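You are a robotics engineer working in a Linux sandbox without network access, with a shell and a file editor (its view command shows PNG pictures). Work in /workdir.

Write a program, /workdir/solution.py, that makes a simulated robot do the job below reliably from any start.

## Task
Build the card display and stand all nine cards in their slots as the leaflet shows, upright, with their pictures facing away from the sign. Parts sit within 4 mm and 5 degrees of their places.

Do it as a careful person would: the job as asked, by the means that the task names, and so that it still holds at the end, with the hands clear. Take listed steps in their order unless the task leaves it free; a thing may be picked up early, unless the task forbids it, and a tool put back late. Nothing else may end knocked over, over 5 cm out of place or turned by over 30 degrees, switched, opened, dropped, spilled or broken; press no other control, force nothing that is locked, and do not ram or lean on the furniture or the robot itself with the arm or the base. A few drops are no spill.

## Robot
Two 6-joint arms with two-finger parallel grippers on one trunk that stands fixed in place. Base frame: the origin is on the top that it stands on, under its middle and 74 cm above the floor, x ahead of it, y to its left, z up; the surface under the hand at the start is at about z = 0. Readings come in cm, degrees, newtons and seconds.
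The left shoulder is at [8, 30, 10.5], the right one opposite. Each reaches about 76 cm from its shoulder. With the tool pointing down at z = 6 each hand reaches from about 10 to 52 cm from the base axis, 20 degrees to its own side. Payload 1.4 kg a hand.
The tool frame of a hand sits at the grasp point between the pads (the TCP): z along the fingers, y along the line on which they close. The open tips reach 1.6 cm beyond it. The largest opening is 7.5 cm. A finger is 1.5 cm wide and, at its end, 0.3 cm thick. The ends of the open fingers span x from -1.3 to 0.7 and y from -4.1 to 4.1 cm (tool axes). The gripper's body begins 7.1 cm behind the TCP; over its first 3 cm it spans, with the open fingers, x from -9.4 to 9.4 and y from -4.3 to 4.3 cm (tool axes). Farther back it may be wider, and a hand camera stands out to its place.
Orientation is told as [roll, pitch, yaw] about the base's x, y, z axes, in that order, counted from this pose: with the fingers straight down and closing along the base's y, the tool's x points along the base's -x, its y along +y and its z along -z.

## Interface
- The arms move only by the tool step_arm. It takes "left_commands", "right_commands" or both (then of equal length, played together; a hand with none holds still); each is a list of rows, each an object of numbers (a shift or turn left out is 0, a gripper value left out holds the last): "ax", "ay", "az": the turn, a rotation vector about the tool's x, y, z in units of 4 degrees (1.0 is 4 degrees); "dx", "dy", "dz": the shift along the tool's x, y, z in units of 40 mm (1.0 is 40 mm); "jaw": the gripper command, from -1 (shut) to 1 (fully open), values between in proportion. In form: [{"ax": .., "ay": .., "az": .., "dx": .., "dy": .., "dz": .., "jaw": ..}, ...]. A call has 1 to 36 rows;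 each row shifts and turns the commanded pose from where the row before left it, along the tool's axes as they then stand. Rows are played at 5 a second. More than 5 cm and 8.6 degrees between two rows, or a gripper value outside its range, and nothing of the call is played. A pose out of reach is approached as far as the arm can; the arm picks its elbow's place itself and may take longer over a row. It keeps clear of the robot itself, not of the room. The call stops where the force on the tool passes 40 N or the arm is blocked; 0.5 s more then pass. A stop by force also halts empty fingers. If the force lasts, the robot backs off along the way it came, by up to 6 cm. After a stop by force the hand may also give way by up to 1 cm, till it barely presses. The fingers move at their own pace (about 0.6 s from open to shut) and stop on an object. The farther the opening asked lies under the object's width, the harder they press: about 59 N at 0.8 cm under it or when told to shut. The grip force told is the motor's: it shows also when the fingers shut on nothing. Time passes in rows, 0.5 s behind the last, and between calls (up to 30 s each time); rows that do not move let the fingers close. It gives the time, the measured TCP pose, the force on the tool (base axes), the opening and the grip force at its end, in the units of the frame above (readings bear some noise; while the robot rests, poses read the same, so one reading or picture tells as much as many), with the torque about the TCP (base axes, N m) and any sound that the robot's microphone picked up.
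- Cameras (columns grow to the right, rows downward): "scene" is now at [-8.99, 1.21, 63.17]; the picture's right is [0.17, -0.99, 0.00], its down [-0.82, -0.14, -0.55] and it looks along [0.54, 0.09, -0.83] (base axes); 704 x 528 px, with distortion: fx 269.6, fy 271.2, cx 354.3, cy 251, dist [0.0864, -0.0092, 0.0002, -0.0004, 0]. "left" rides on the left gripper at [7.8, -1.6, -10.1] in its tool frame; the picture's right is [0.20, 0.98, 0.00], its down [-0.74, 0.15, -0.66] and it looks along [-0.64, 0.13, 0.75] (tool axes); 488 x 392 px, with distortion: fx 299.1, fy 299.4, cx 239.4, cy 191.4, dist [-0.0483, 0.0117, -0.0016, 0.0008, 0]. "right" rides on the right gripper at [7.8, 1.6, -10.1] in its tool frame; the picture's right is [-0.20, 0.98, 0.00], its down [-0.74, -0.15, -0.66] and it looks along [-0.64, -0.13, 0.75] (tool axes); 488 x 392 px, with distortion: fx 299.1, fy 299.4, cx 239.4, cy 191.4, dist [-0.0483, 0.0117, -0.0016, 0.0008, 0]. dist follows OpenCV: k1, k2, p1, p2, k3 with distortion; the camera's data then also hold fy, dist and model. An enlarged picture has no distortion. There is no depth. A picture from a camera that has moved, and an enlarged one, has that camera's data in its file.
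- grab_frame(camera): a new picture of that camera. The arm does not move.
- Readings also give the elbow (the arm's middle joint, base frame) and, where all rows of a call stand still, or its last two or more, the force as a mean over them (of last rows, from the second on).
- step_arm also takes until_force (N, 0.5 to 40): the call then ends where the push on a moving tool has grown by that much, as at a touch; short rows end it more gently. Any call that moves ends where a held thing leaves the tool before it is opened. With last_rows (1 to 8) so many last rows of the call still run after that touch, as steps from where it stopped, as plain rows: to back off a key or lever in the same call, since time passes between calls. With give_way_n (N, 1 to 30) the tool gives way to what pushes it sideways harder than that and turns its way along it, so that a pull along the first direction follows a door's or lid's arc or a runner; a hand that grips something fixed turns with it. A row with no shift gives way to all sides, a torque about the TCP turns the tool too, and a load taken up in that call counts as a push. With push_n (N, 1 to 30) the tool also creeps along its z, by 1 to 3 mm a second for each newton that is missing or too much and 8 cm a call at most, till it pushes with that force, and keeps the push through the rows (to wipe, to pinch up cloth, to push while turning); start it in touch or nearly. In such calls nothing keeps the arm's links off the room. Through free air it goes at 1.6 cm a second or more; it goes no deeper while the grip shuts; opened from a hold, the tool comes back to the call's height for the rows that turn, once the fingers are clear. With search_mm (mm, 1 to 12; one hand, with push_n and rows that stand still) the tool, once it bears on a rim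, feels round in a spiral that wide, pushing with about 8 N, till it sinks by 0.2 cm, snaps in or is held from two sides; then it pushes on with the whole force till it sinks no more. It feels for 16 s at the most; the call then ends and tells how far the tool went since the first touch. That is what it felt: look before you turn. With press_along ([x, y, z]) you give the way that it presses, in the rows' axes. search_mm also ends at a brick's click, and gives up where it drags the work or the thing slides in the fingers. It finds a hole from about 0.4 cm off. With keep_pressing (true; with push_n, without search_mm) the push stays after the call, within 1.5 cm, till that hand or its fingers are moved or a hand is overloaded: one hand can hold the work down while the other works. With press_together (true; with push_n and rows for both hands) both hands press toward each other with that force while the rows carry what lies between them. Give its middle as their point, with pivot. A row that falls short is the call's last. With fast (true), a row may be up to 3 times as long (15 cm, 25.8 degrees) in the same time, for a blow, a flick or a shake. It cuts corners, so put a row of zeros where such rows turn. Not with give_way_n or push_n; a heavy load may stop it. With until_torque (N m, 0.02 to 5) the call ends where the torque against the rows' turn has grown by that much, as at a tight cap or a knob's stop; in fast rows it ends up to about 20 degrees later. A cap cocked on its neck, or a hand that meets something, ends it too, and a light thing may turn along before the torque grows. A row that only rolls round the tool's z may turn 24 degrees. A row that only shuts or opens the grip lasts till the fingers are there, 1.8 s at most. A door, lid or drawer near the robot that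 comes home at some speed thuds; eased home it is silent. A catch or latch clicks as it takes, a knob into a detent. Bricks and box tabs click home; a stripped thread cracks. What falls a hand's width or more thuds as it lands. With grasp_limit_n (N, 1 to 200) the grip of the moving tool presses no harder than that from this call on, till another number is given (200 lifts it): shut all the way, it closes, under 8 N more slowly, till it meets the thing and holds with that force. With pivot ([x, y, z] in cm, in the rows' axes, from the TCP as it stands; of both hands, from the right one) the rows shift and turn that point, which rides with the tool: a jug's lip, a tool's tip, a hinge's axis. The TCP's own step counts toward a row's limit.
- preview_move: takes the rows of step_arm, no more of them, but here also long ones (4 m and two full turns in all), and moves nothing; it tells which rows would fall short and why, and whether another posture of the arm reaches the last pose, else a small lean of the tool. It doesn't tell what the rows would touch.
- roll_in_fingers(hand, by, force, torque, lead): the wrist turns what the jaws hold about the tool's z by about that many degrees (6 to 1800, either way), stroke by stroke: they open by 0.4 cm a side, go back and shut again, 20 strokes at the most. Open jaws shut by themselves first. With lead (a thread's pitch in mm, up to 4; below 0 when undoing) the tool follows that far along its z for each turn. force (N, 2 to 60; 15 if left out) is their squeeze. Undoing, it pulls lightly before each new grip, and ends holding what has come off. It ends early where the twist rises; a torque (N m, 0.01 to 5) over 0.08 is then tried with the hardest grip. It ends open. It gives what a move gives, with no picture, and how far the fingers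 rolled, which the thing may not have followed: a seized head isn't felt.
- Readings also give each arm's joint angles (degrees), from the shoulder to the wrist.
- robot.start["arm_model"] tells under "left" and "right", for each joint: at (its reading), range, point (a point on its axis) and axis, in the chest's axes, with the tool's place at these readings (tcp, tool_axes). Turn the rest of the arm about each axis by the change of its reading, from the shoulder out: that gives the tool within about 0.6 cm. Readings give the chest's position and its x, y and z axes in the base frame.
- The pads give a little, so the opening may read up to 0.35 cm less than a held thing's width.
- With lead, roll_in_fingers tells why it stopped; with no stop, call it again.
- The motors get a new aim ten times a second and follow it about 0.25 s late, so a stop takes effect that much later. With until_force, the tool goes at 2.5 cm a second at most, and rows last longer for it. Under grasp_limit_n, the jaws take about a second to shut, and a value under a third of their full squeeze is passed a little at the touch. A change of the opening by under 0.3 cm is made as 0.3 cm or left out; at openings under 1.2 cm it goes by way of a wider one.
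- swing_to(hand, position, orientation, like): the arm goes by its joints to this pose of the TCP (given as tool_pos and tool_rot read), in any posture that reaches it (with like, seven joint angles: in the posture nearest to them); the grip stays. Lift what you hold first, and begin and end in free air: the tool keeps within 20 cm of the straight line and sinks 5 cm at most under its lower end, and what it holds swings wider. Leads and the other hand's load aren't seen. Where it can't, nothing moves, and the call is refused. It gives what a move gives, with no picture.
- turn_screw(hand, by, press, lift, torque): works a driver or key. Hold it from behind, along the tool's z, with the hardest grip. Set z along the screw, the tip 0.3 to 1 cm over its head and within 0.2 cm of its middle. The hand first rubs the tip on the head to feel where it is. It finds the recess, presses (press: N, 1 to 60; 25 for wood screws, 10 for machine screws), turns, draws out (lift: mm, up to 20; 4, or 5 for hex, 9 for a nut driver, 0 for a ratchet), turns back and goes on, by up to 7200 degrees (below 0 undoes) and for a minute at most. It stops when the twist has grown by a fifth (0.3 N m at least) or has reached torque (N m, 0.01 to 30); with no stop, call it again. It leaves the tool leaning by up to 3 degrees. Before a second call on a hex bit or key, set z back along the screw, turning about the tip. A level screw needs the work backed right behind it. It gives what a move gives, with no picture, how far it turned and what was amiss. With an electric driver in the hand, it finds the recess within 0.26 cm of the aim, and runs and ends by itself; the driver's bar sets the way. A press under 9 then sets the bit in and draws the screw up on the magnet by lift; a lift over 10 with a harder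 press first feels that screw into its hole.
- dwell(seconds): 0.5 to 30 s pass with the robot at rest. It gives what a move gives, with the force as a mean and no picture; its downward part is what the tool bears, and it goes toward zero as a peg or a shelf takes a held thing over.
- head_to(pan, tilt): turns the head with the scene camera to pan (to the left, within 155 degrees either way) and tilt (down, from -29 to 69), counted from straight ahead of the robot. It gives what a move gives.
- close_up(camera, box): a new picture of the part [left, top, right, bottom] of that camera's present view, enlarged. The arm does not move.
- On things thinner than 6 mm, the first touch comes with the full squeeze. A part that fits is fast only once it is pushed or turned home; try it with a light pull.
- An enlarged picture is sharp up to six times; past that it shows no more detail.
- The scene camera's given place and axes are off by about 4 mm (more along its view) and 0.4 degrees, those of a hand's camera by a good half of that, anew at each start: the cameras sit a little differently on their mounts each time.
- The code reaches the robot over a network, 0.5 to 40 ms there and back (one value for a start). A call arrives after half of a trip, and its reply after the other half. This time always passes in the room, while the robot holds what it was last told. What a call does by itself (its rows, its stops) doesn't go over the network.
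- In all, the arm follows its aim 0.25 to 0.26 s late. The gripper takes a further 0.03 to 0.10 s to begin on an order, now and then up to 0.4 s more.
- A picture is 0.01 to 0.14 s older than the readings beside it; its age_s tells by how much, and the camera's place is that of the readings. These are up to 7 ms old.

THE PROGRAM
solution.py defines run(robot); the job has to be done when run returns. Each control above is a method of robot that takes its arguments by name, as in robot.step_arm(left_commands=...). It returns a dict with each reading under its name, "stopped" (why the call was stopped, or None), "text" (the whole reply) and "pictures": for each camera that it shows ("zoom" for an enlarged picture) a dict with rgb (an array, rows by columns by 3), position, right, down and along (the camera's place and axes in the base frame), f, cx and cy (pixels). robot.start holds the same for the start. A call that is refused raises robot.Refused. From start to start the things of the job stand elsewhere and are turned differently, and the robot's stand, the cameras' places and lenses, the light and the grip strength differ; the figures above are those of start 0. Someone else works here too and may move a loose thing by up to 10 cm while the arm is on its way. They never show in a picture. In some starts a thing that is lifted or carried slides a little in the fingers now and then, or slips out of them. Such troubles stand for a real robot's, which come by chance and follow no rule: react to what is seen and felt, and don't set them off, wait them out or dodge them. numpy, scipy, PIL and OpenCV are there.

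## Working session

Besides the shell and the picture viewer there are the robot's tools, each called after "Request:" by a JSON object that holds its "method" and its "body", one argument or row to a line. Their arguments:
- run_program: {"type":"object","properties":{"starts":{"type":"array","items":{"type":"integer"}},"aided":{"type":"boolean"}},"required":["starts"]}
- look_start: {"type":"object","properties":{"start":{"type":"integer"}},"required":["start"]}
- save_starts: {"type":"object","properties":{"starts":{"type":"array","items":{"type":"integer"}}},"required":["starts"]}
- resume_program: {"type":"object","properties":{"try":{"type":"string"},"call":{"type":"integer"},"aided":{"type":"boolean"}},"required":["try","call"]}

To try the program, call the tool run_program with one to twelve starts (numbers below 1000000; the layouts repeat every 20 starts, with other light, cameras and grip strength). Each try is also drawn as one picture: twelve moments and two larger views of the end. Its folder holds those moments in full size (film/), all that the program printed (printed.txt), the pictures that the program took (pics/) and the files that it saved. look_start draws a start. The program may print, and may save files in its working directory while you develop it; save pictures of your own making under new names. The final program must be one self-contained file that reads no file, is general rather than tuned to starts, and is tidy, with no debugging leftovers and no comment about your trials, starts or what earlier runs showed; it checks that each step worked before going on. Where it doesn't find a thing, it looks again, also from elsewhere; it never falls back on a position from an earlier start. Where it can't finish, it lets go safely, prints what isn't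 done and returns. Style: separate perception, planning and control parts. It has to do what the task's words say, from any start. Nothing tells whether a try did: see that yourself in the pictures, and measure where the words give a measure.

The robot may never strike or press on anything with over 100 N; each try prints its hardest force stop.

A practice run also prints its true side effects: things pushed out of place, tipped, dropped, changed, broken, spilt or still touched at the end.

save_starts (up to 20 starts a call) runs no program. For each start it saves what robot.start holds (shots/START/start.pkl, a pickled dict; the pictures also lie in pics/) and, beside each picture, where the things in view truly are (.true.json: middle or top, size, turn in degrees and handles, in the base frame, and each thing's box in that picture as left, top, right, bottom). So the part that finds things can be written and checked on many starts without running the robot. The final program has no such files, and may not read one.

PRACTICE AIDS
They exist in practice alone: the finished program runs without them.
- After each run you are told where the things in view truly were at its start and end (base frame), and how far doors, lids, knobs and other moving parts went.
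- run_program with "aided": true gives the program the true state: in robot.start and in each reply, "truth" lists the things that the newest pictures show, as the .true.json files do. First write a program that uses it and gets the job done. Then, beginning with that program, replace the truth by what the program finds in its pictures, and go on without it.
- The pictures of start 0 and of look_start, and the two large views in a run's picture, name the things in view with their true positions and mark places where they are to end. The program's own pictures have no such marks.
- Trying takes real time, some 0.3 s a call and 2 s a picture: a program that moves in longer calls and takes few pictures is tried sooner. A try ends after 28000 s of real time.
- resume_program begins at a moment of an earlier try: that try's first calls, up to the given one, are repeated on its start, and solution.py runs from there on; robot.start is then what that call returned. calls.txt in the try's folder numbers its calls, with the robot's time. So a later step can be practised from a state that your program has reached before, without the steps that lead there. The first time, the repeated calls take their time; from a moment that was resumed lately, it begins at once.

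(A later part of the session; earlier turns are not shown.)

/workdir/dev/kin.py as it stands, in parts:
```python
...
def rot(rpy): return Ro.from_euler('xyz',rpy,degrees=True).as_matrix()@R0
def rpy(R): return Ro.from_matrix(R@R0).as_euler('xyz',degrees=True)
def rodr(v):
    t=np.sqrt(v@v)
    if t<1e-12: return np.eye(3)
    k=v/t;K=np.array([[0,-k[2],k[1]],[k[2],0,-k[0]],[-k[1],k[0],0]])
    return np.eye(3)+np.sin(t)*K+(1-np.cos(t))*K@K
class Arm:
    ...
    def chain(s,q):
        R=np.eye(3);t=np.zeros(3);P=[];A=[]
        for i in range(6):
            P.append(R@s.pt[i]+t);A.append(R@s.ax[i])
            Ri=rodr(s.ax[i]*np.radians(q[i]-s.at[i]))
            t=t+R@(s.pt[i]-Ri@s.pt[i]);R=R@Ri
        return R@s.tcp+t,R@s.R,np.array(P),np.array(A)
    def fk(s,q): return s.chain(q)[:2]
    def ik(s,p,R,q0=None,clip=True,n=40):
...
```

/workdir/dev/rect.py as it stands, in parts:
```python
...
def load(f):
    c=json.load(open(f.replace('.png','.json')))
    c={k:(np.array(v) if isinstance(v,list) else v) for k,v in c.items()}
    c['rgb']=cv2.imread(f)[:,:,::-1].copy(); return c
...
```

View /workdir/view/a.png

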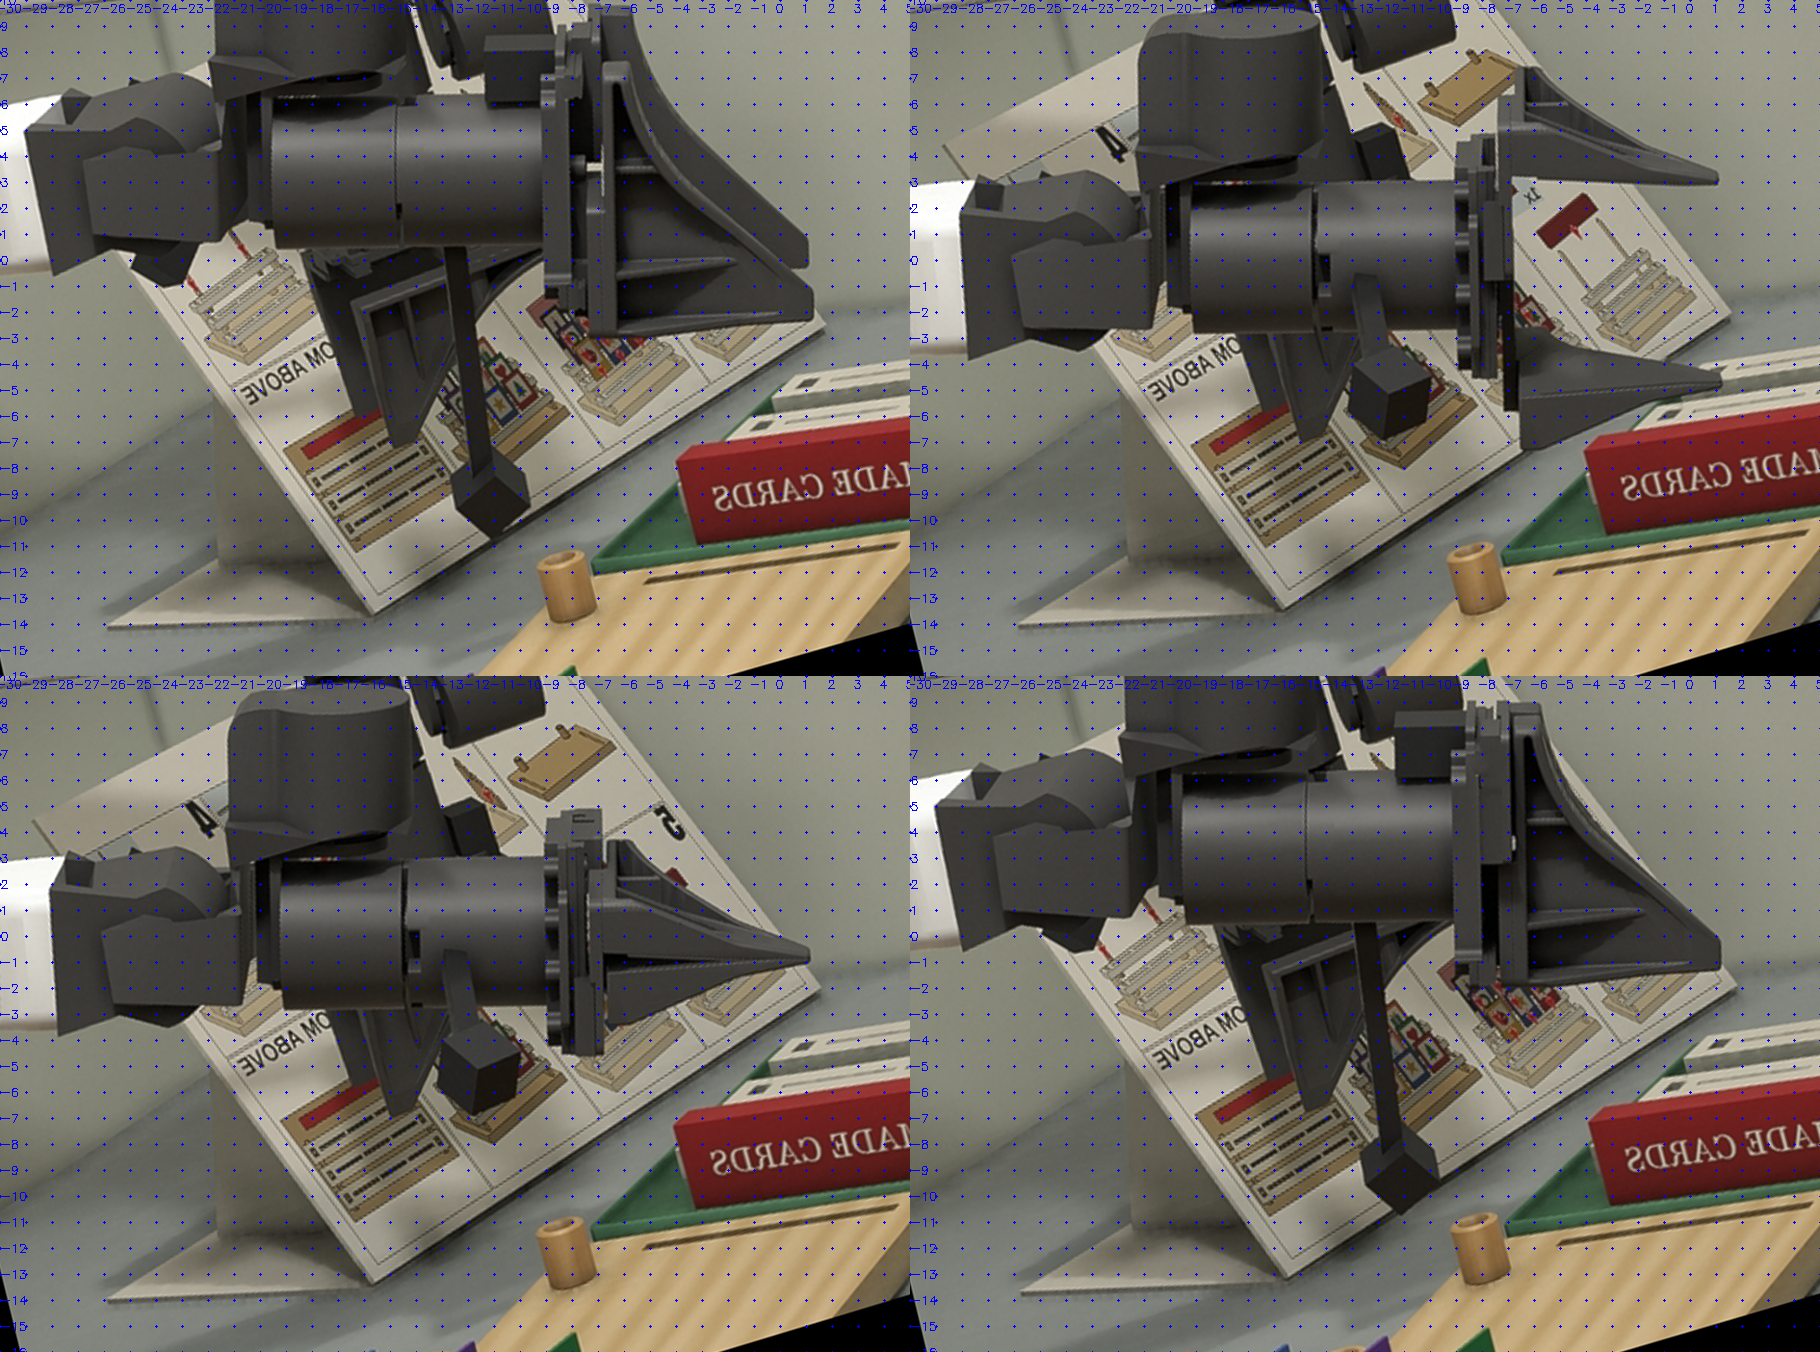

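```bash
cd /workdir; python3 - <<'E'
import sys,glob,json;sys.path.insert(0,'dev')
from kin import *
np.set_printoptions(precision=2,suppress=True,linewidth=200)
fs=sorted(glob.glob('runs/007_start9/pics/*_right.json'))[-65:]
Rc=np.array([[-0.20,0.98,0],[-0.74,-0.15,-0.66],[-0.64,-0.13,0.75]]).T
import pickle
d=pickle.load(open('shots/9/start.pkl','rb'));c=d['pictures']['right']
Rt=rot(d['right_tool_rot']);Rc=Rt.T@np.array([c['right'],c['down'],c['along']]).T;pc=Rt.T@(c['position']-d['right_tool_pos']);print(Rc,pc)
out=[]
for f in fs:
    c=json.load(open(f));R=np.array([c['right'],c['down'],c['along']]).T@Rc.T;p=np.array(c['position'])-R@pc
    if not out:p0,R0_=p,R
    out.append(np.r_[10*R0_.T@(p-p0),np.degrees(Ro.from_matrix(R0_.T@R).as_rotvec())])
out=np.array(out)
for k in range(4):
    print(['dx','dy','dz','az'][k]);print(out[1+16*k:17+16*k].T)
E
```

```text
[[-0.2  -0.74 -0.64]
 [ 0.98 -0.15 -0.13]
 [-0.   -0.66  0.75]] [  7.85   1.67 -10.04]
dx
[[ 2.95  7.01 10.09 11.14 10.8   5.88  2.75  0.81 -1.31 -3.23 -5.49 -6.98 -4.98  0.27  1.58  3.32]
 [ 0.66  0.37 -0.09  0.25  0.34  0.4   0.1   0.27  0.25  0.49 -0.02  0.37  0.35  0.15  0.16  0.35]
 [ 2.41  8.06  9.26  8.37  7.94  2.86  1.11  0.73  0.28  0.54  0.48  0.    2.43 10.2   9.39  9.77]
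 [-0.02  0.    0.03  0.02  0.01 -0.   -0.   -0.01 -0.01 -0.01  0.   -0.02 -0.01  0.    0.02  0.  ]
 [ 0.63  1.5   1.73  1.7   1.58  0.52  0.17  0.16  0.17  0.15  0.17  0.18  0.65  1.89  1.73  1.71]
 [-0.06 -0.13 -0.12 -0.14 -0.19 -0.18 -0.16 -0.2  -0.18 -0.2  -0.21 -0.22 -0.2  -0.2  -0.2  -0.2 ]]
dy
[[ 4.    3.7   3.99  4.15  4.02  3.83  3.76  3.6   3.58  3.52  2.15  1.62  1.43  1.33  2.12  2.26]
 [ 1.32  2.6   5.31  7.23  6.54  5.37  4.27  1.26 -0.42 -1.14 -3.36 -5.71 -5.06 -3.58 -2.95 -0.98]
 [ 9.1   8.93  8.91  8.9   8.75  8.99  8.61  8.25  8.6   8.44  6.79  6.28  6.1   6.    6.94  6.65]
 [-0.05 -0.07 -0.17 -0.22 -0.21 -0.17 -0.15 -0.03  0.01  0.04  0.09  0.11  0.09  0.04 -0.   -0.05]
 [ 1.67  1.64  1.63  1.65  1.6   1.57  1.53  1.49  1.5   1.47  1.14  1.04  1.03  1.02  1.2   1.2 ]
 [-0.28 -0.42 -0.62 -0.64 -0.59 -0.47 -0.41 -0.3  -0.28 -0.28 -0.27 -0.25 -0.3  -0.41 -0.48 -0.58]]
dz
[[ 2.06  2.5   1.77  3.01  3.26  2.96  3.4   3.65  2.92  2.22  2.44  1.66  1.6   1.46  1.37  1.87]
 [-0.85 -0.43 -0.83 -0.88 -1.07 -0.79 -0.9  -0.74 -0.83 -0.67 -0.78 -0.54 -0.72 -0.58 -0.54 -0.39]
 [ 6.82  9.73 10.38 13.33 12.91 12.51 11.1  10.81  7.35  4.02  2.29 -1.12 -0.56  0.35  1.21  4.35]
 [-0.05 -0.07 -0.07 -0.06 -0.06 -0.06 -0.07 -0.07 -0.08 -0.07 -0.08 -0.09 -0.08 -0.06 -0.09 -0.08]
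 [ 1.14  1.28  1.09  1.26  1.3   1.32  1.44  1.5   1.35  1.21  1.24  1.1   1.1   1.    1.03  1.14]
 [-0.58 -0.59 -0.58 -0.58 -0.57 -0.58 -0.6  -0.61 -0.58 -0.59 -0.61 -0.59 -0.57 -0.58 -0.59 -0.59]]
az
[[ 2.63  2.54  3.15  3.26  2.71  2.56  2.8   3.12  3.    2.84  2.87  2.35  2.49  2.27  0.57  0.86]
 [ 0.17  0.43  0.2   1.33  1.6   0.74  0.33  0.34 -0.39 -0.63 -1.14 -0.34  0.06  0.48  0.35  0.84]
 [ 5.83  5.92  6.21  6.34  6.06  6.55  7.92  8.06  7.99  7.91  7.68  7.5   7.7   6.92  4.08  3.94]
 [-0.15 -0.07 -0.15 -0.11 -0.09 -0.1  -0.14 -0.17 -0.21 -0.18 -0.22 -0.3  -0.26 -0.21 -0.29 -0.2 ]
 [ 1.28  1.27  1.36  1.39  1.27  1.21  1.31  1.32  1.31  1.28  1.25  1.21  1.22  1.14  0.8   0.85]
 [ 0.27  1.26  1.94  3.05  2.73  2.03  0.91 -0.04 -1.06 -1.81 -2.75 -3.96 -3.49 -2.68 -1.86 -0.82]]
```

```bash
cd /workdir
cat > dev/vis0.py <<'E'
"""quick prototype: fit the base in hand pictures"""
import json,cv2,numpy as np
from kin import *
from scipy import ndimage
def load(f):
    c=json.load(open(f.replace('.png','.json')))
    c={k:(np.array(v) if isinstance(v,list) else v) for k,v in c.items()}
    c['rgb']=cv2.imread(f)[:,:,::-1].copy(); return c
def pix(c,P):
    z=np.maximum(P[...,2],.5);x=P[...,0]/z;y=P[...,1]/z
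    if 'dist' in c:
        k1,k2,p1,p2,k3=c['dist'];r=np.minimum(x*x+y*y,3);g=1+r*(k1+r*k2)
        x,y=x*g+2*p1*x*y+p2*(r+2*x*x),y*g+p1*(r+2*y*y)+2*p2*x*y
    return np.stack([c['cx']+c['f']*x,c['cy']+c.get('fy',c['f'])*y],-1)
def T(R,p):
    M=np.eye(4);M[:3,:3]=R;M[:3,3]=p;return M
def camT(c):
    U,_,V=np.linalg.svd(np.array([c['right'],c['down'],c['along']]).T);return T(U@V,c['position'])
def rectpts(x0,x1,y0,y1,z,step=.4):
    C=np.array([[x0,y0,z],[x1,y0,z],[x1,y1,z],[x0,y1,z]]);P=[];D=[]
    for a,b in zip(C,np.roll(C,-1,0)):
        L=np.linalg.norm(b-a);n=max(2,int(L/step));t=(np.arange(n)+.5)/n
        P.append(a+t[:,None]*(b-a));D.append(np.tile((b-a)/L,(n,1)))
    return np.vstack(P),np.vstack(D)
def basepts(w=.96,l=13.56,yc=-1.72,xs=12):
    o=rectpts(-14,14,-10,10,2);s=[rectpts(x-w/2,x+w/2,yc-l/2,yc+l/2,2,.25) for x in(-xs,xs)]
    P=np.vstack([o[0]]+[a[0] for a in s]);D=np.vstack([o[1]]+[-a[1] for a in s]);k=np.r_[np.zeros(len(o[0])),np.ones(2*len(s[0][0]))]
    return P,D,k
def fitbase(c,M,mask):
    P,D,k=basepts()
    im=c['rgb'].astype(np.float32); wood=np.clip((im[...,0]+im[...,1])/2*1.6-1.3*im[...,2]+.3*im[...,0]-.3*im[...,1],0,None)
    lum=im.mean(2)
    def grads(s):
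        out=[]
        for ch in (wood,lum):
            g=cv2.GaussianBlur(ch,(0,0),s);gx=cv2.Sobel(g,5,1,0)/8*s;gy=cv2.Sobel(g,5,0,1)/8*s
            out.append(np.dstack([gx,gy])*mask[...,None])
        return np.array(out)
    H,W=lum.shape;rng=np.random.default_rng(0);k=k.astype(int)
    for s,sr,st,n in ((8,3,.7,3000),(5,1.5,.5,2000),(3,.8,.4,1500),(2,.4,.2,1000)):
      G=grads(s)
      for rep in range(2):
        dR=Ro.from_rotvec(np.radians(rng.normal(0,sr,(n,3)))).as_matrix();dt=rng.normal(0,st,(n,3));dR[0]=np.eye(3);dt[0]=0
        Pc=P[::3]@M[:3,:3].T+M[:3,3]
        if rep: 
            o=Pc.mean(0);dt=dt*[.5,.5,1]+o-dR@o
        uv0=pix(c,Pc);t=pix(c,Pc+.05*D[::3]@M[:3,:3].T)-uv0;t/=np.linalg.norm(t,axis=1)[:,None];nn=np.c_[t[:,1],-t[:,0]]
        uv=np.round(pix(c,np.einsum('nij,pj->npi',dR,Pc)+dt[:,None])).astype(int)
        ok=(uv[...,0]>=0)&(uv[...,0]<W)&(uv[...,1]>=0)&(uv[...,1]<H)
        g=G[k[::3][None],np.clip(uv[...,1],0,H-1),np.clip(uv[...,0],0,W-1)]
        sc=(np.tanh((g*nn).sum(-1)/15)*ok).sum(1);b=sc.argmax();M=T(dR[b],dt[b])@M
    L=cv2.GaussianBlur(lum,(0,0),.7);Wd=cv2.GaussianBlur(wood,(0,0),.7)
    for rg,sg in ((6,2),(4,1),(3,.6),(2.5,.4),(2.5,.3)):
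        Pc=P@M[:3,:3].T+M[:3,3];uv0=pix(c,Pc);t=pix(c,Pc+.05*D@M[:3,:3].T)-uv0;t/=np.linalg.norm(t,axis=1)[:,None];nn=np.c_[t[:,1],-t[:,0]]
        o=np.arange(-rg,rg+.01,.25);S=uv0[:,None]+o[None,:,None]*nn[:,None]
        f=lambda I,S:ndimage.map_coordinates(I,[S[...,1],S[...,0]],order=1)
        g=np.where(k[:,None]==1,f(L,S+.7*nn[:,None])-f(L,S-.7*nn[:,None]),f(Wd,S+.7*nn[:,None])-f(Wd,S-.7*nn[:,None]))
        b=g.argmax(1);gm=g.max(1);w=np.clip(g-.6*gm[:,None],0,None);off=(w*o).sum(1)/(w.sum(1)+1e-9)
        ok=(gm>8)&(b>0)&(b<len(o)-1)&(f(mask,uv0)>.99)
        tgt=uv0+off[:,None]*nn
        for it in range(5):
            Pc=P@M[:3,:3].T+M[:3,3];u=pix(c,Pc);r=((tgt-u)*nn).sum(1)
            J=np.stack([((pix(c,Pc+1e-3*np.cross(e,Pc))-u)*nn).sum(1)/1e-3 for e in np.eye(3)]+[((pix(c,Pc+1e-3*e)-u)*nn).sum(1)/1e-3 for e in np.eye(3)],1)
            w=ok/(1+(r/sg)**2)**2
            x=np.linalg.solve(J.T@(J*w[:,None])+1e-3*np.eye(6),J.T@(w*r));M=T(rodr(x[:3]),x[3:])@M
    vis=f(mask,uv0)>.99
    return M,(ok&(np.abs(r)<.7)).sum()/max(1,vis.sum()),np.median(np.abs(r[ok])),u[vis]
E
python3 - <<'E'
import sys,glob,pickle;sys.path.insert(0,'dev')
from vis0 import *
np.set_printoptions(precision=2,suppress=True,linewidth=200)
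B=T(rodr(np.array([0,0,np.radians(58.1)])),[46.9,-6.6,0])
res={};ims=[]
for hand in('right','left'):
    fs=sorted(glob.glob(f'runs/007_start9/pics/*_{hand}.png'))[1:]
    cs=[load(f) for f in fs]
    mx=np.percentile([c['rgb'].max(2) for c in cs[:22]],80,axis=0);mask=cv2.erode((cv2.GaussianBlur(mx,(0,0),1)>110).astype(np.uint8),np.ones((9,9)),borderValue=0).astype(np.float32)
    for i,(f,c) in enumerate(zip(fs,cs)):
        C=camT(c);M,q,m,u=fitbase(c,np.linalg.inv(C)@B,mask)
        Ct=B@np.linalg.inv(M);E=np.linalg.inv(C)@Ct
        res[f]=(hand,C,Ct,q)
        if i<22:print(hand,f[-13:-10],'%.2f %.2f'%(q,m),'world',Ct[:3,3]-C[:3,3],'rot cam',np.degrees(Ro.from_matrix(E[:3,:3]).as_rotvec()))
pickle.dump(res,open('dev/r7.pkl','wb'))
E
```

```text
right 004 0.97 0.06 world [ 0.79 -0.7  -0.55] rot cam [ 1.26 -4.91 -0.32]
right 008 1.00 0.05 world [ 1.41 -0.53 -0.11] rot cam [ 1.26 -6.68  2.09]
right 011 0.99 0.08 world [ 0.12 -0.89 -0.32] rot cam [ 3.58 -0.37  2.74]
right 014 1.00 0.05 world [ 1.15 -0.26  0.15] rot cam [ 2.3  -6.13  2.03]
right 018 0.99 0.06 world [ 1.35 -1.04 -1.22] rot cam [-0.87 -4.98 -0.53]
right 021 0.99 0.05 world [0.17 0.03 0.85] rot cam [ 2.52 -2.52  6.06]
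right 025 0.94 0.05 world [ 1.74 -0.49  0.14] rot cam [ 1.53 -6.67  3.15]
right 028 1.00 0.04 world [ 1.73 -0.83 -0.76] rot cam [-1.12 -6.54  1.73]
right 031 0.99 0.05 world [ 0.11 -1.12 -0.84] rot cam [2.66 0.74 3.49]
right 035 0.98 0.08 world [-0.14 -0.82 -0.43] rot cam [1.91 0.83 4.73]
right 038 1.00 0.05 world [ 1.06 -0.41 -0.05] rot cam [ 2.22 -6.04  1.55]
right 042 0.91 0.05 world [-0.01 -1.11 -1.03] rot cam [-0.5   1.13  4.99]
right 045 1.00 0.03 world [ 1.51 -0.75 -0.77] rot cam [-0.66 -6.38  0.96]
right 049 1.00 0.05 world [ 1.2  -1.03 -1.06] rot cam [-0.46 -5.09 -0.61]
right 052 1.00 0.05 world [ 0.97 -0.7  -0.61] rot cam [ 0.69 -5.61  0.01]
right 056 0.96 0.05 world [-0.24 -1.03 -0.79] rot cam [-0.13  0.8   5.54]
right 059 0.97 0.07 world [-0.43 -0.57 -0.3 ] rot cam [ 1.91 -0.17  6.12]
right 062 0.99 0.05 world [ 1.24 -0.24  0.75] rot cam [ 2.98 -5.64  4.01]
right 066 0.99 0.06 world [ 1.48 -0.4   0.35] rot cam [ 2.29 -6.28  3.14]
right 069 1.00 0.04 world [ 1.63 -0.76 -0.51] rot cam [ 0.08 -6.69  1.55]
right 073 0.96 0.07 world [ 0.1  -1.26 -0.61] rot cam [1.64 1.14 4.5 ]
right 076 0.97 0.06 world [ 0.85 -0.85 -0.69] rot cam [ 1.25 -4.89 -0.43]
left /22 0.95 0.14 world [-0.14 -0.24 -0.12] rot cam [-1.63  1.02 -2.05]
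left /22 0.82 0.16 world [ 0.84 -1.6   0.57] rot cam [-0.25  4.46 -0.28]
left /22 0.98 0.12 world [-0.13 -0.5   0.08] rot cam [-1.75  1.93 -1.69]
left /23 0.98 0.12 world [ 0.14 -0.68 -0.09] rot cam [-1.93  2.49 -1.73]
left /23 0.99 0.13 world [-0.05 -0.76 -0.26] rot cam [-1.95  2.1  -1.63]
left /23 1.00 0.11 world [-0.05 -0.8  -0.34] rot cam [-2.08  2.11 -1.71]
left /24 0.98 0.13 world [ 0.02 -0.28 -0.08] rot cam [-1.88  1.19 -2.06]
left /24 0.79 0.16 world [ 1.37 -2.23  1.54] rot cam [1.71 4.58 0.08]
left /24 0.96 0.15 world [-1.12  0.19 -0.33] rot cam [ 1.42  2.19 -1.13]
left /25 0.98 0.14 world [-0.56 -0.78 -0.08] rot cam [-1.07  3.08 -0.8 ]
left /25 1.00 0.16 world [-0.94  0.14 -0.03] rot cam [ 1.44  2.15 -1.65]
left /25 0.99 0.17 world [ 0.14 -0.78 -0.03] rot cam [-1.67  2.7  -1.42]
left /26 0.99 0.12 world [-0.01 -0.56 -0.4 ] rot cam [-2.14  1.28 -2.27]
left /26 0.93 0.18 world [ 0.03 -0.86 -0.34] rot cam [-2.04  1.7  -1.74]
left /26 0.99 0.12 world [-0.04 -0.7  -0.2 ] rot cam [-1.94  2.28 -1.68]
left /27 0.94 0.15 world [-1.02  0.02 -0.18] rot cam [ 1.09  2.53 -1.11]
left /27 1.00 0.13 world [-0.28 -0.57  0.13] rot cam [-1.35  2.88 -1.08]
left /27 0.97 0.14 world [-1.01  0.35 -0.27] rot cam [ 1.51  1.84 -1.48]
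left /28 0.99 0.11 world [-0.04 -0.81 -0.15] rot cam [-2.02  1.95 -1.71]
left /28 0.89 0.15 world [-0.98  0.3  -0.16] rot cam [ 1.27  2.17 -1.47]
left /28 0.99 0.11 world [-1.08 -0.06 -0.03] rot cam [ 1.11  2.64 -1.09]
left /29 0.99 0.12 world [-0.3  -0.81 -0.26] rot cam [-1.79  2.44 -1.24]
```

```bash
cd /workdir; python3 - <<'E'
import sys,glob,pickle;sys.path.insert(0,'dev')
from vis0 import *
from scipy.optimize import least_squares
np.set_printoptions(precision=2,suppress=True,linewidth=200)
res=pickle.load(open('dev/r7.pkl','rb'));d=pickle.load(open('shots/9/start.pkl','rb'))
def tw(x): return T(rodr(np.radians(x[:3])),x[3:])
for hand in('right','left'):
    a=Arm(d,hand);X=np.linalg.inv(T(rot(d[hand+'_tool_rot']),d[hand+'_tool_pos']))@camT(d['pictures'][hand])
    D=[]
    for f,(h,C,Ct,q) in res.items():
        if h!=hand or q<.85:continue
        Tt=C@np.linalg.inv(X);q,e=a.ik(Tt[:3,3],Tt[:3,:3]);assert e<.1;D.append((q,Ct))
    def grav(q):
        p,R,P,A=a.chain(q);ms=[(1.4,(P[1]+P[2])/2,1),(1.0,(P[2]+P[3])/2,2),(.4,P[4],3),(.4,P[5]-3*R[:,2],4),(.6,p+R@[-4,0,-9],5)]
        return np.array([sum(np.cross(c-P[j],[0,0,-9.81*m])@A[j]/100 for m,c,k in ms if k>=j) for j in range(6)])
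    N=22 if hand=='right' else len(D)
    G=[grav(q) for q,_ in D]
    def model(x,i):
        q=D[i][0];return tw(np.r_[0,0,x[12],x[13:15],0])@T(*a.fk(q+x[:6]+np.r_[0,x[15:20]]*G[i])[::-1])@X@tw(x[6:12])
    def err(x,i):
        E=np.linalg.inv(model(x,i))@D[i][1];return np.r_[np.degrees(Ro.from_matrix(E[:3,:3]).as_rotvec()),E[:3,3]*3]
    for name,pr in (('offsets',np.r_[[4]*6,[.25]*3,[.2]*3,.3,.05,.05,[1e-4]*5]),('grav',np.r_[[4]*6,[.25]*3,[.2]*3,.3,.05,.05,[1]*5])):
        s=least_squares(lambda x:np.r_[np.concatenate([err(x,i) for i in range(N)])/.2,x/pr],np.zeros(20))
        E=np.array([err(s.x,i) for i in range(N)]);E[:,3:]/=3
        print(hand,name,s.x,'\n  rms',np.sqrt((E**2).mean(0)))
    def dq(i):
        Tt=np.linalg.inv(tw(np.r_[0,0,s.x[12],s.x[13:15],0]))@D[i][1]@np.linalg.inv(X@tw(s.x[6:12]));return a.ik(Tt[:3,3],Tt[:3,:3],D[i][0],clip=False)[0]-D[i][0]
    for i in range(N): print(np.round(D[i][0]),dq(i),G[i][1:])
    if hand=='right':
        print(np.array([D[i][0]-D[22][0] for i in range(22,len(D),2)]).T.round(1));print(np.array([dq(i) for i in range(22,len(D),2)]).T.round(1))
E
```

```text
right offsets [-2.58 -0.09  1.66  2.73 -0.92  3.5  -0.01 -0.07 -0.01 -0.07  0.07 -0.03  2.    0.22 -0.5  -0.    0.    0.   -0.    0.  ] 
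  rms [0.2  0.18 0.12 0.13 0.16 0.07]
right grav [-2.46 -0.04 -0.2   2.9  -0.93  3.5  -0.05 -0.06 -0.   -0.06  0.05  0.    1.88  0.22 -0.52  0.01  0.32 -0.18 -0.64  0.01] 
  rms [0.2  0.17 0.13 0.13 0.16 0.06]
[ 49.  29.  65.  80. 102.  68.] [-2.15 -0.69  3.01  1.73 -0.76  3.52] [ 8.82  4.93  0.3  -0.08 -0.  ]
[ 22.   5. 109.  35.  62.  72.] [-2.47  0.56  0.79  3.16 -1.34  3.29] [ 6.13  5.47  0.85  0.21 -0.01]
[ 45.  16.  89.  70. 118. -25.] [-2.68 -0.22  1.95  2.24 -0.83  3.43] [ 7.12  4.95  0.25 -0.23  0.01]
[28. 27. 70. 73. 71. 51.] [-2.33  0.08  1.25  3.01 -0.81  3.63] [ 8.65  5.07  0.4   0.17 -0.01]
[ 47. -14. 129.  17. 102. 102.] [-2.97  0.08  1.88  1.98 -1.77  2.83] [ 3.82  5.83  1.21 -0.05 -0.02]
[  3.  16.  89.  79.  55. -35.] [-2.44  0.68  0.22  3.42 -0.96  3.22] [ 6.99  4.73  0.03  0.26 -0.01]
[14. 13. 88. 64. 54. 65.] [-2.58  0.45  0.69  3.36 -1.11  3.48] [ 6.99  5.19  0.5   0.29 -0.01]
[ 25.  21.  71.  69.  70. 103.] [-2.45  0.11  1.06  3.08 -0.93  3.6 ] [ 8.16  5.23  0.62  0.17 -0.01]
[ 43. -10. 119.  48. 118. -48.] [-3.   -0.21  1.81  2.24 -1.23  2.95] [ 3.94  5.37  0.68 -0.22  0.01]
[ 31.  27.  67.  79. 105. -65.] [-2.29 -0.05  1.39  2.88 -0.87  3.67] [ 8.54  4.95  0.33 -0.14  0.01]
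[34. 16. 76. 75. 78. 53.] [-2.52 -0.21  1.9   2.66 -0.81  3.53] [ 7.27  5.07  0.46  0.12 -0.01]
[ 27.  19.  73.  74. 103. -98.] [-2.32 -0.1   1.39  2.84 -0.95  3.5 ] [ 7.74  5.12  0.51 -0.13  0.01]
[36. 14. 81. 63. 79. 93.] [-2.48 -0.14  1.75  2.7  -0.81  3.52] [ 7.26  5.35  0.71  0.1  -0.01]
[ 49.   5. 106.  37. 101.  94.] [-2.6  -0.04  1.97  2.13 -1.26  3.01] [ 6.29  5.6   0.93 -0.06 -0.01]
[44. 14. 87. 57. 92. 76.] [-2.26 -0.23  2.    2.4  -0.84  3.44] [ 7.27  5.39  0.69  0.   -0.01]
[ 23.  22.  69.  80.  96. -93.] [-2.37 -0.04  1.25  2.96 -0.94  3.54] [ 8.02  4.97  0.38 -0.07  0.  ]
[ 15.  10.  85.  76.  82. -65.] [-2.67  0.3   0.95  3.21 -1.02  3.26] [6.46 5.02 0.37 0.04 0.  ]
[17. 27. 79. 68. 54. 29.] [-2.55  0.61  0.24  3.74 -0.95  3.43] [ 8.58  4.99  0.29  0.28 -0.01]
[18. 16. 86. 65. 58. 51.] [-2.67  0.43  0.73  3.34 -1.12  3.4 ] [ 7.31  5.14  0.44  0.26 -0.01]
[25. 15. 88. 53. 71. 87.] [-2.64  0.31  1.05  2.99 -1.17  3.42] [ 7.54  5.44  0.73  0.16 -0.01]
[ 40.  22.  78.  73. 113. -71.] [-2.59 -0.13  1.67  2.68 -0.73  3.61] [ 7.99  5.02  0.33 -0.21  0.01]
[ 52.  21.  74.  77. 107.  68.] [-2.38 -0.68  3.13  1.66 -0.74  3.53] [ 7.86  5.    0.35 -0.11 -0.  ]
[[ 0.   0.1  0.1  0.1  0.   0.1  0.1  0.   0.1  0.3  0.9  0.6  0.2 -0.1 -0.7 -0.4 -0.1 -0.  -0.1 -0.1 -0.1 -0.1 -0.  -0.  -0.  -0.1 -0.2 -0.2 -0.   0.   0.2  0.2  0.1]
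 [ 0.   0.  -1.2 -1.3 -0.   1.6  3.3  3.4  1.8  1.5  1.4  1.4  1.3  1.3  1.3  1.3  1.3  1.4  1.3  1.4  1.4  1.2  1.2  1.1  1.3  1.3  1.2  1.2  1.2  1.2  1.3  1.2  1.2]
 [ 0.   2.1  4.4  3.2  0.3 -2.9 -6.3 -3.9 -1.  -0.6 -0.4 -0.3 -0.3 -0.3 -0.8 -1.  -0.7 -0.3  0.8  0.4  0.1 -1.3 -2.3 -1.9 -1.3 -0.8 -0.5 -0.5 -0.2 -0.3 -0.5 -0.5 -1.2]
 [ 0.  -0.6 -1.6 -1.4 -0.1  1.4  3.2  2.4  0.8  0.7  0.6  0.5  0.5  0.5  0.6  0.7  0.6  0.1 -0.8 -0.5  0.   1.2  2.2  1.7  1.1  0.8  0.7  0.6  0.3  0.4  0.5  0.4  0.9]
 [ 0.   0.   0.   0.   0.   0.  -0.  -0.   0.   0.   0.1  0.   0.  -0.  -0.1 -0.1 -0.1 -0.1 -0.1 -0.1 -0.1 -0.1 -0.1 -0.1 -0.1 -0.1 -0.2 -0.2 -0.2 -0.2 -0.2 -0.1 -0.2]
 [ 0.  -0.1 -0.1 -0.1 -0.2 -0.1 -0.2 -0.2 -0.1 -0.1  0.2  0.1 -0.1 -0.4 -0.9 -0.8 -0.7 -0.6 -0.7 -0.6 -0.7 -0.6 -0.6 -0.6 -0.6  1.2  2.9  1.9 -0.1 -1.8 -3.7 -2.4 -0.7]]
[[-2.3 -2.4 -2.4 -2.4 -2.4 -2.3 -2.4 -2.3 -2.4 -2.5 -2.5 -2.2 -2.1 -2.2 -2.2 -2.4 -2.5 -2.5 -2.4 -2.4 -2.4 -2.4 -2.4 -2.4 -2.4 -2.4 -2.3 -2.3 -2.4 -2.4 -2.5 -2.5 -2.4]
 [-0.5 -0.4 -0.3 -0.4 -0.5 -0.5 -0.8 -0.6 -0.5 -0.5 -0.4 -0.4 -0.3 -0.5 -0.5 -0.6 -0.5 -0.5 -0.2 -0.4 -0.5 -0.5 -0.7 -0.5 -0.6 -0.6 -0.5 -0.5 -0.4 -0.5 -0.5 -0.4 -0.5]
 [ 2.5  2.4  2.3  2.2  2.4  2.5  3.1  2.9  2.7  2.6  2.5  2.4  2.3  2.4  2.5  2.6  2.5  2.6  2.1  2.3  2.6  2.6  2.9  2.5  2.7  2.7  2.5  2.5  2.4  2.5  2.6  2.4  2.6]
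 [ 2.4  2.5  2.6  2.6  2.5  2.4  2.1  2.3  2.3  2.3  2.4  2.5  2.5  2.5  2.4  2.4  2.4  2.4  2.6  2.5  2.4  2.4  2.2  2.5  2.3  2.3  2.5  2.4  2.5  2.5  2.4  2.5  2.3]
 [-1.  -1.  -1.1 -1.1 -1.1 -0.9 -1.1 -1.  -1.1 -1.1 -1.1 -1.1 -1.  -1.1 -1.  -1.  -1.1 -1.  -1.  -1.  -1.  -1.  -1.  -1.  -1.  -1.1 -1.2 -1.  -1.1 -1.1 -1.1 -1.1 -1.1]
 [ 3.6  3.6  3.6  3.6  3.6  3.6  3.6  3.6  3.6  3.5  3.5  3.6  3.7  3.6  3.6  3.6  3.5  3.5  3.6  3.6  3.6  3.6  3.6  3.6  3.6  3.5  3.5  3.7  3.6  3.6  3.6  3.5  3.5]]
left offsets [ 0.68  0.16  0.68 -0.44  1.95  2.86 -0.22 -0.12 -0.11 -0.01  0.03 -0.34  0.24 -0.04 -0.12 -0.    0.    0.   -0.    0.  ] 
  rms [0.14 0.18 0.16 0.1  0.09 0.07]
left grav [ 0.77  0.41 -2.08 -0.39  1.95  2.86 -0.18 -0.12 -0.11 -0.02  0.02 -0.35  0.34 -0.04 -0.09 -0.01  0.48 -0.02  0.07  0.56] 
  rms [0.13 0.19 0.15 0.09 0.09 0.07]
[ 50.   8. 122. -10.  94. 102.] [ 0.69  0.38  0.92 -1.06  1.8   2.41] [ 6.73  5.57  1.37 -0.01 -0.02]
[ 30.  -1. 130.  -2.  55.  80.] [ 0.84  0.31  0.38 -0.21  1.94  2.53] [ 5.31  5.44  1.2   0.17 -0.02]
[35. 29. 74. 52. 68. 67.] [ 0.52  0.55 -0.23  0.26  1.94  2.88] [ 9.3   5.45  0.75  0.18 -0.01]
[35. 27. 81. 48. 62. 73.] [ 0.83  0.32  0.44 -0.38  2.01  2.84] [ 9.07  5.39  0.7   0.22 -0.01]
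[35. 45. 48. 74. 61. 68.] [ 0.76 -0.02  0.97 -0.81  2.07  2.97] [10.76  5.08  0.47  0.24 -0.01]
[ 48.  -2. 130.  -3.  87. 100.] [ 0.6   0.34  0.71 -0.66  1.9   2.47] [ 5.36  5.6   1.31  0.03 -0.02]
[ 60.  16. 106.  26. 136. -65.] [ 0.73  0.61  0.22 -0.24  2.12  2.95] [ 7.52  5.27  0.82 -0.3   0.02]
[35. 29. 64. 79. 69. 19.] [ 0.99  0.14  0.53 -0.59  2.22  3.21] [ 8.79  4.95  0.34  0.17 -0.01]
[ 55.  29.  66.  72. 123. -75.] [ 0.68  0.49  0.31 -0.4   1.83  3.15] [ 8.98  5.12  0.48 -0.27  0.01]
[28. 33. 60. 75. 50. 56.] [ 0.68  0.86 -0.8   0.48  1.91  2.77] [ 9.43  5.04  0.42  0.31 -0.01]
[36. 32. 68. 52. 68. 92.] [ 0.78 -0.46  1.89 -1.43  2.19  2.92] [ 9.81  5.5   0.81  0.17 -0.01]
[48. 24. 77. 49. 89. 90.] [ 0.93  0.78 -0.12  0.03  2.05  2.95] [ 8.84  5.58  0.88  0.03 -0.01]
[34. 23. 82. 53. 61. 66.] [ 0.7   0.18  0.59 -0.48  2.01  2.93] [ 8.47  5.37  0.67  0.23 -0.01]
[ 53.  15.  95.  50. 117. -49.] [ 0.72  0.53  0.22 -0.27  1.95  3.04] [ 7.4   5.3   0.63 -0.22  0.01]
[21. 20. 89. 55. 40. 33.] [ 0.77  0.07  0.44 -0.47  2.08  2.95] [ 7.94  5.17  0.49  0.36 -0.02]
[ 60.   6. 121.  15. 138. -87.] [ 0.68  0.59  0.37 -0.78  1.99  2.64] [ 6.08  5.28  0.93 -0.29  0.02]
[37. 17. 81. 51. 66. 79.] [ 0.97  0.26  0.39 -0.27  2.15  2.92] [ 7.88  5.56  0.89  0.18 -0.01]
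[ 43.   4. 109.  35. 109. -70.] [ 0.6   0.25  0.53 -0.6   1.81  2.81] [ 6.12  5.5   0.87 -0.15  0.01]
[ 48.  16.  90.  53. 113. -47.] [0.81 0.4  0.06 0.06 2.07 3.17] [ 7.5   5.34  0.64 -0.19  0.01]
[43. 30. 67. 64. 75. 55.] [ 0.84  0.28  0.42 -0.31  2.1   2.92] [ 9.29  5.28  0.61  0.13 -0.01]
```

```bash
cd /workdir; python3 - <<'E'
import sys,glob,pickle;sys.path.insert(0,'dev')
from vis0 import *
from scipy.optimize import least_squares
np.set_printoptions(precision=2,suppress=True,linewidth=200)
res=pickle.load(open('dev/r7.pkl','rb'));d=pickle.load(open('shots/9/start.pkl','rb'))
def tw(x): return T(rodr(np.radians(x[:3])),x[3:])
for hand in('right','left'):
    a=Arm(d,hand);X=np.linalg.inv(T(rot(d[hand+'_tool_rot']),d[hand+'_tool_pos']))@camT(d['pictures'][hand])
    D=[]
    for f,(h,C,Ct,q) in res.items():
        if h!=hand or q<.85:continue
        Tt=C@np.linalg.inv(X);q,e=a.ik(Tt[:3,3],Tt[:3,:3]);assert e<.1;D.append((q,Ct))
    def grav(q):
        p,R,P,A=a.chain(q);ms=[(1.4,(P[1]+P[2])/2,1),(1.0,(P[2]+P[3])/2,2),(.4,P[4],3),(.4,P[5]-3*R[:,2],4),(.6,p+R@[-4,0,-9],5)]
        return np.array([sum(np.cross(c-P[j],[0,0,-9.81*m])@A[j]/100 for m,c,k in ms if k>=j) for j in range(6)])
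    N=22 if hand=='right' else len(D)
    G=[grav(q) for q,_ in D];O=T(np.eye(3),a.pt[0]*[1,1,0]);Oi=np.linalg.inv(O)
    def model(x,i):
        q=D[i][0];return O@tw(x[12:18])@Oi@T(*a.fk(q+x[:6]+np.r_[0,x[18:23]]*G[i]+x[23:29]*np.tanh(G[i]/.05)+x[29:35]*np.radians(q-a.at))[::-1])@X@tw(x[6:12])
    def err(x,i):
        E=np.linalg.inv(model(x,i))@D[i][1];return np.r_[np.degrees(Ro.from_matrix(E[:3,:3]).as_rotvec()),E[:3,3]*3]
    b=np.r_[[4]*6,[.25]*3,[.2]*3,.5,.5,.3,.5,.5,.5]
    for name,pr in (('mount',np.r_[b,[1e-4]*17]),('grav',np.r_[b,[1]*5,[1e-4]*12]),('play',np.r_[b,[1]*5,[1]*6,[1e-4]*6]),('gain',np.r_[b,[1]*5,[1]*6,[1]*6])):
        s=least_squares(lambda x:np.r_[np.concatenate([err(x,i) for i in range(N)])/.1,x/pr],np.zeros(35))
        E=np.array([err(s.x,i) for i in range(N)]);E[:,3:]/=3
        print(hand,name,s.x[:6],s.x[6:12],s.x[12:18],s.x[18:23],s.x[23:29],s.x[29:],'\n  rms',np.sqrt((E**2).mean(0)))
E
```

```text
right mount [ 0.26  0.34  0.37  3.99 -1.4   4.44] [-0.01  0.09  0.13 -0.05  0.07 -0.07] [-0.37 -0.8   0.    1.88 -0.99 -0.64] [-0.  0.  0.  0. -0.] [-0.  0.  0.  0.  0. -0.] [ 0. -0.  0. -0. -0.  0.] 
  rms [0.09 0.09 0.14 0.03 0.06 0.05]
right grav [ 0.26  0.47  0.81  3.85 -1.38  4.44] [ 0.06  0.1   0.13 -0.05  0.05 -0.03] [-0.2  -1.06  0.    1.94 -0.94 -0.61] [ 0.01 -0.07  0.29  0.55 -0.4 ] [-0.  0.  0.  0.  0. -0.] [ 0. -0. -0.  0. -0.  0.] 
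  rms [0.09 0.09 0.12 0.03 0.06 0.05]
right play [ 0.27  0.61  0.77  2.87 -1.38  4.45] [ 0.08  0.09  0.12 -0.04  0.04 -0.  ] [-0.16 -1.15  0.    1.95 -0.95 -0.5 ] [-0.   -0.03  0.11  0.05 -0.  ] [ 0.    0.04  0.05  0.87  0.13 -0.17] [ 0. -0. -0.  0.  0.  0.] 
  rms [0.06 0.09 0.11 0.03 0.06 0.04]
right gain [ 0.17 -1.09  2.15  2.85 -1.39  4.47] [ 0.08  0.09  0.13 -0.05  0.01  0.06] [-0.21 -1.1   0.    1.96 -0.96 -0.43] [ 0.19 -0.3   0.25  0.48  0.01] [ 0.   -0.07  0.13  0.81  0.12  0.28] [ 0.22 -1.35  0.12  0.05  0.24  0.07] 
  rms [0.06 0.08 0.11 0.03 0.06 0.04]
left mount [ 0.19  0.18  0.52 -0.41  1.35  2.98] [-0.17 -0.1  -0.11  0.02  0.04 -0.38] [ 0.55 -0.41 -0.   -0.08  0.02 -0.04] [ 0.  0.  0. -0.  0.] [-0.  0.  0. -0.  0.  0.] [-0. -0.  0. -0.  0. -0.] 
  rms [0.1  0.13 0.12 0.08 0.09 0.04]
left grav [ 0.19  0.16 -1.13 -0.35  1.37  2.97] [-0.13 -0.1  -0.1   0.01  0.04 -0.38] [ 0.49 -0.43 -0.   -0.1   0.02 -0.05] [0.01 0.29 0.   0.19 0.96] [-0.  0. -0. -0.  0.  0.] [-0.  0.  0. -0.  0. -0.] 
  rms [0.1  0.13 0.11 0.08 0.08 0.04]
left play [ 0.2   0.19 -0.83 -0.36  1.38  2.99] [-0.1  -0.1  -0.11  0.02  0.03 -0.37] [ 0.43 -0.48 -0.   -0.08  0.01 -0.04] [ 0.01  0.25  0.05 -0.19  0.01] [-0.    0.01 -0.05 -0.02  0.13  0.22] [-0.  0.  0. -0.  0. -0.] 
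  rms [0.09 0.13 0.1  0.08 0.08 0.04]
left gain [ 0.25  1.46 -1.97 -0.26  1.36  2.93] [-0.1  -0.06 -0.07  0.01  0.   -0.34] [ 0.34 -0.52 -0.   -0.23  0.06  0.03] [-0.09  0.39  0.22  0.03 -0.01] [-0.    0.09 -0.12 -0.02  0.17 -0.42] [-0.16  0.91  0.36  0.37  0.08 -0.13] 
  rms [0.08 0.12 0.1  0.07 0.08 0.04]
```

```bash
cd /workdir; cp dev/kin.py solution.py; cat >> solution.py <<'E'
import pickle
def tilted(yaw,t,roll=0,side=0): return rodr(np.array([0,0,np.radians(yaw)]))@rot([0,-t,0])@rodr(np.array([np.radians(side),0,0]))@rodr(np.array([0,0,np.radians(roll)]))
def strip(r): return {k:v for k,v in r.items() if k not in('pictures','truth')}
def run(robot):
    log=[];rng=np.random.default_rng(0)
    for hand,P in (('right',[([35,-15,20],tilted(30,30)),([55,-10,16],tilted(30,50,60,20))]),('left',[([35,35,14],tilted(10,10)),([50,40,25],tilted(10,60,-70,20))])):
      a=Arm(robot.start,hand)
      for p,R in P:
        R=rot(np.round(rpy(R),2));p=np.array(p,float)
        r=robot.swing_to(hand=hand,position=[float(x) for x in p],orientation=[float(x) for x in rpy(R)])
        q,e=a.ik(p,R);q0=q.copy();log.append((hand,'swing',q.copy(),strip(r)))
        r=robot.dwell(seconds=1);log.append((hand,'dwell',q.copy(),strip(r)))
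        def go(q1,n=1,tag='step'):
            nonlocal q,p,R
            rows=[]
            for k in range(n):
                p1,R1=a.fk(q+(q1-q)*(k+1)/n);d=R.T@(p1-p)/4;w=np.degrees(Ro.from_matrix(R.T@R1).as_rotvec())/4
                rows.append(dict(zip(('dx','dy','dz','ax','ay','az'),map(float,np.r_[d,w]))));p,R=p1,R1
            q=q1;r=robot.step_arm(**{hand+'_commands':rows});log.append((hand,tag,q.copy(),strip(r)))
        for s in [1]*8+[-1]*16+[1]*8: go(q+s*np.array([.2,.2,.2,.3,.3,.3]),1,'tri')
        for k in range(30):
            go(q0+rng.uniform(-1.3,1.3,6),int(rng.choice([1,1,3,8])),'rand')
            if k%6==0:
                r=robot.dwell(seconds=2);log.append((hand,'dwell',q.copy(),strip(r)))
    pickle.dump(log,open('log.pkl','wb'));print(r['text'])
E
```

```text
(no output)
```

Request:
{"method": "run_program", "body": {
  "starts": [9]
}}

```text
start 9: the program ran to its end; ended at 294 s after 276 calls; force stops 0; side effects: none; picture: runs/009_start9/film.png
truly, at the start (base frame, cm): display base middle [46.9, -6.6, 2.5], turned 58.0 degrees; stepped side middle [23.1, 22.0, 6.2], turned 138.0 degrees; sign post middle [11.5, 8.5, 10.5], turned 138.0 degrees; stepped side middle [20.2, 24.7, 6.2], turned 138.0 degrees; sign post middle [11.5, 14.7, 10.5], turned 138.0 degrees; display sign middle [62.1, -22.3, 2.8], turned -143.0 degrees; card shelf middle [73.7, -37.6, 1.3], turned -143.0 degrees; red tree card middle [25.7, 14.9, 5.0], turned 138.0 degrees; blue star card middle [30.4, 7.0, 5.0], turned 138.0 degrees; yellow bauble card middle [18.4, 6.9, 5.0], turned 138.0 degrees; card shelf middle [69.7, -32.3, 1.3], turned -143.0 degrees; green heart card middle [37.6, 15.1, 5.0], turned 138.0 degrees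; pink snowman card middle [29.3, 19.0, 5.0], turned 138.0 degrees; purple wreath card middle [34.0, 11.1, 5.0], turned 138.0 degrees; card shelf middle [65.7, -27.1, 1.3], turned -143.0 degrees; orange gift card middle [26.8, 3.0, 5.0], turned 138.0 degrees
truly, at the end (base frame, cm): display base middle [46.9, -6.6, 2.5], turned 58.0 degrees; stepped side middle [23.1, 22.0, 6.2], turned 138.0 degrees; sign post middle [11.5, 8.5, 10.5], turned 138.0 degrees; stepped side middle [20.2, 24.7, 6.2], turned 138.0 degrees; sign post middle [11.5, 14.7, 10.5], turned 138.0 degrees; display sign middle [62.1, -22.3, 2.8], turned -143.0 degrees; card shelf middle [73.7, -37.6, 1.3], turned -143.0 degrees; red tree card middle [25.7, 14.9, 5.0], turned 138.0 degrees; blue star card middle [30.4, 7.0, 5.0], turned 138.0 degrees; yellow bauble card middle [18.4, 6.9, 5.0], turned 138.0 degrees; card shelf middle [69.7, -32.3, 1.3], turned -143.0 degrees; green heart card middle [37.6, 15.1, 5.0], turned 138.0 degrees; pink snowman card middle [29.3, 19.0, 5.0], turned 138.0 degrees; purple wreath card middle [34.0, 11.1, 5.0], turned 138.0 degrees; card shelf middle [65.7, -27.1, 1.3], turned -143.0 degrees; orange gift card middle [26.8, 3.0, 5.0], turned 138.0 degrees
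clock: 288.1
left_tool_pos: [50.48, 40.5, 24.88]
left_tool_rot: [-61.7, -8.3, 73.9]
left_contact_force: [-0.7, -0.3, -1.5]
left_mean force: [-0.77, 0.01, -1.06]
left_torque: [0.0, -0.04, -0.01]
left_width: 7.5
left_grasp_force: 0.1
left_joint angles: [-29.4, 5.7, 0.0, 96.2, 23.2, 54.5, 58.4]
left_elbow: [9.99, 32.29, 36.82]
right_tool_pos: [55.09, -9.31, 15.6]
right_tool_rot: [42.6, -34.7, -53.5]
right_contact_force: [-0.3, -0.9, 0.3]
right_mean force: [-0.43, -0.03, 0.03]
right_torque: [-0.02, 0.0, 0.0]
right_width: 7.5
right_grasp_force: 0.1
right_joint angles: [23.7, 19.2, 0.0, 90.5, 19.0, 105.0, 56.1]
right_elbow: [15.81, -25.69, 35.42]
chest position: [-0.01, -0.02, 10.49]
chest axes: [[1.0, 0.0, 0.0], [0.0, 1.0, 0.0], [0.0, 0.0, 1.0]]
```

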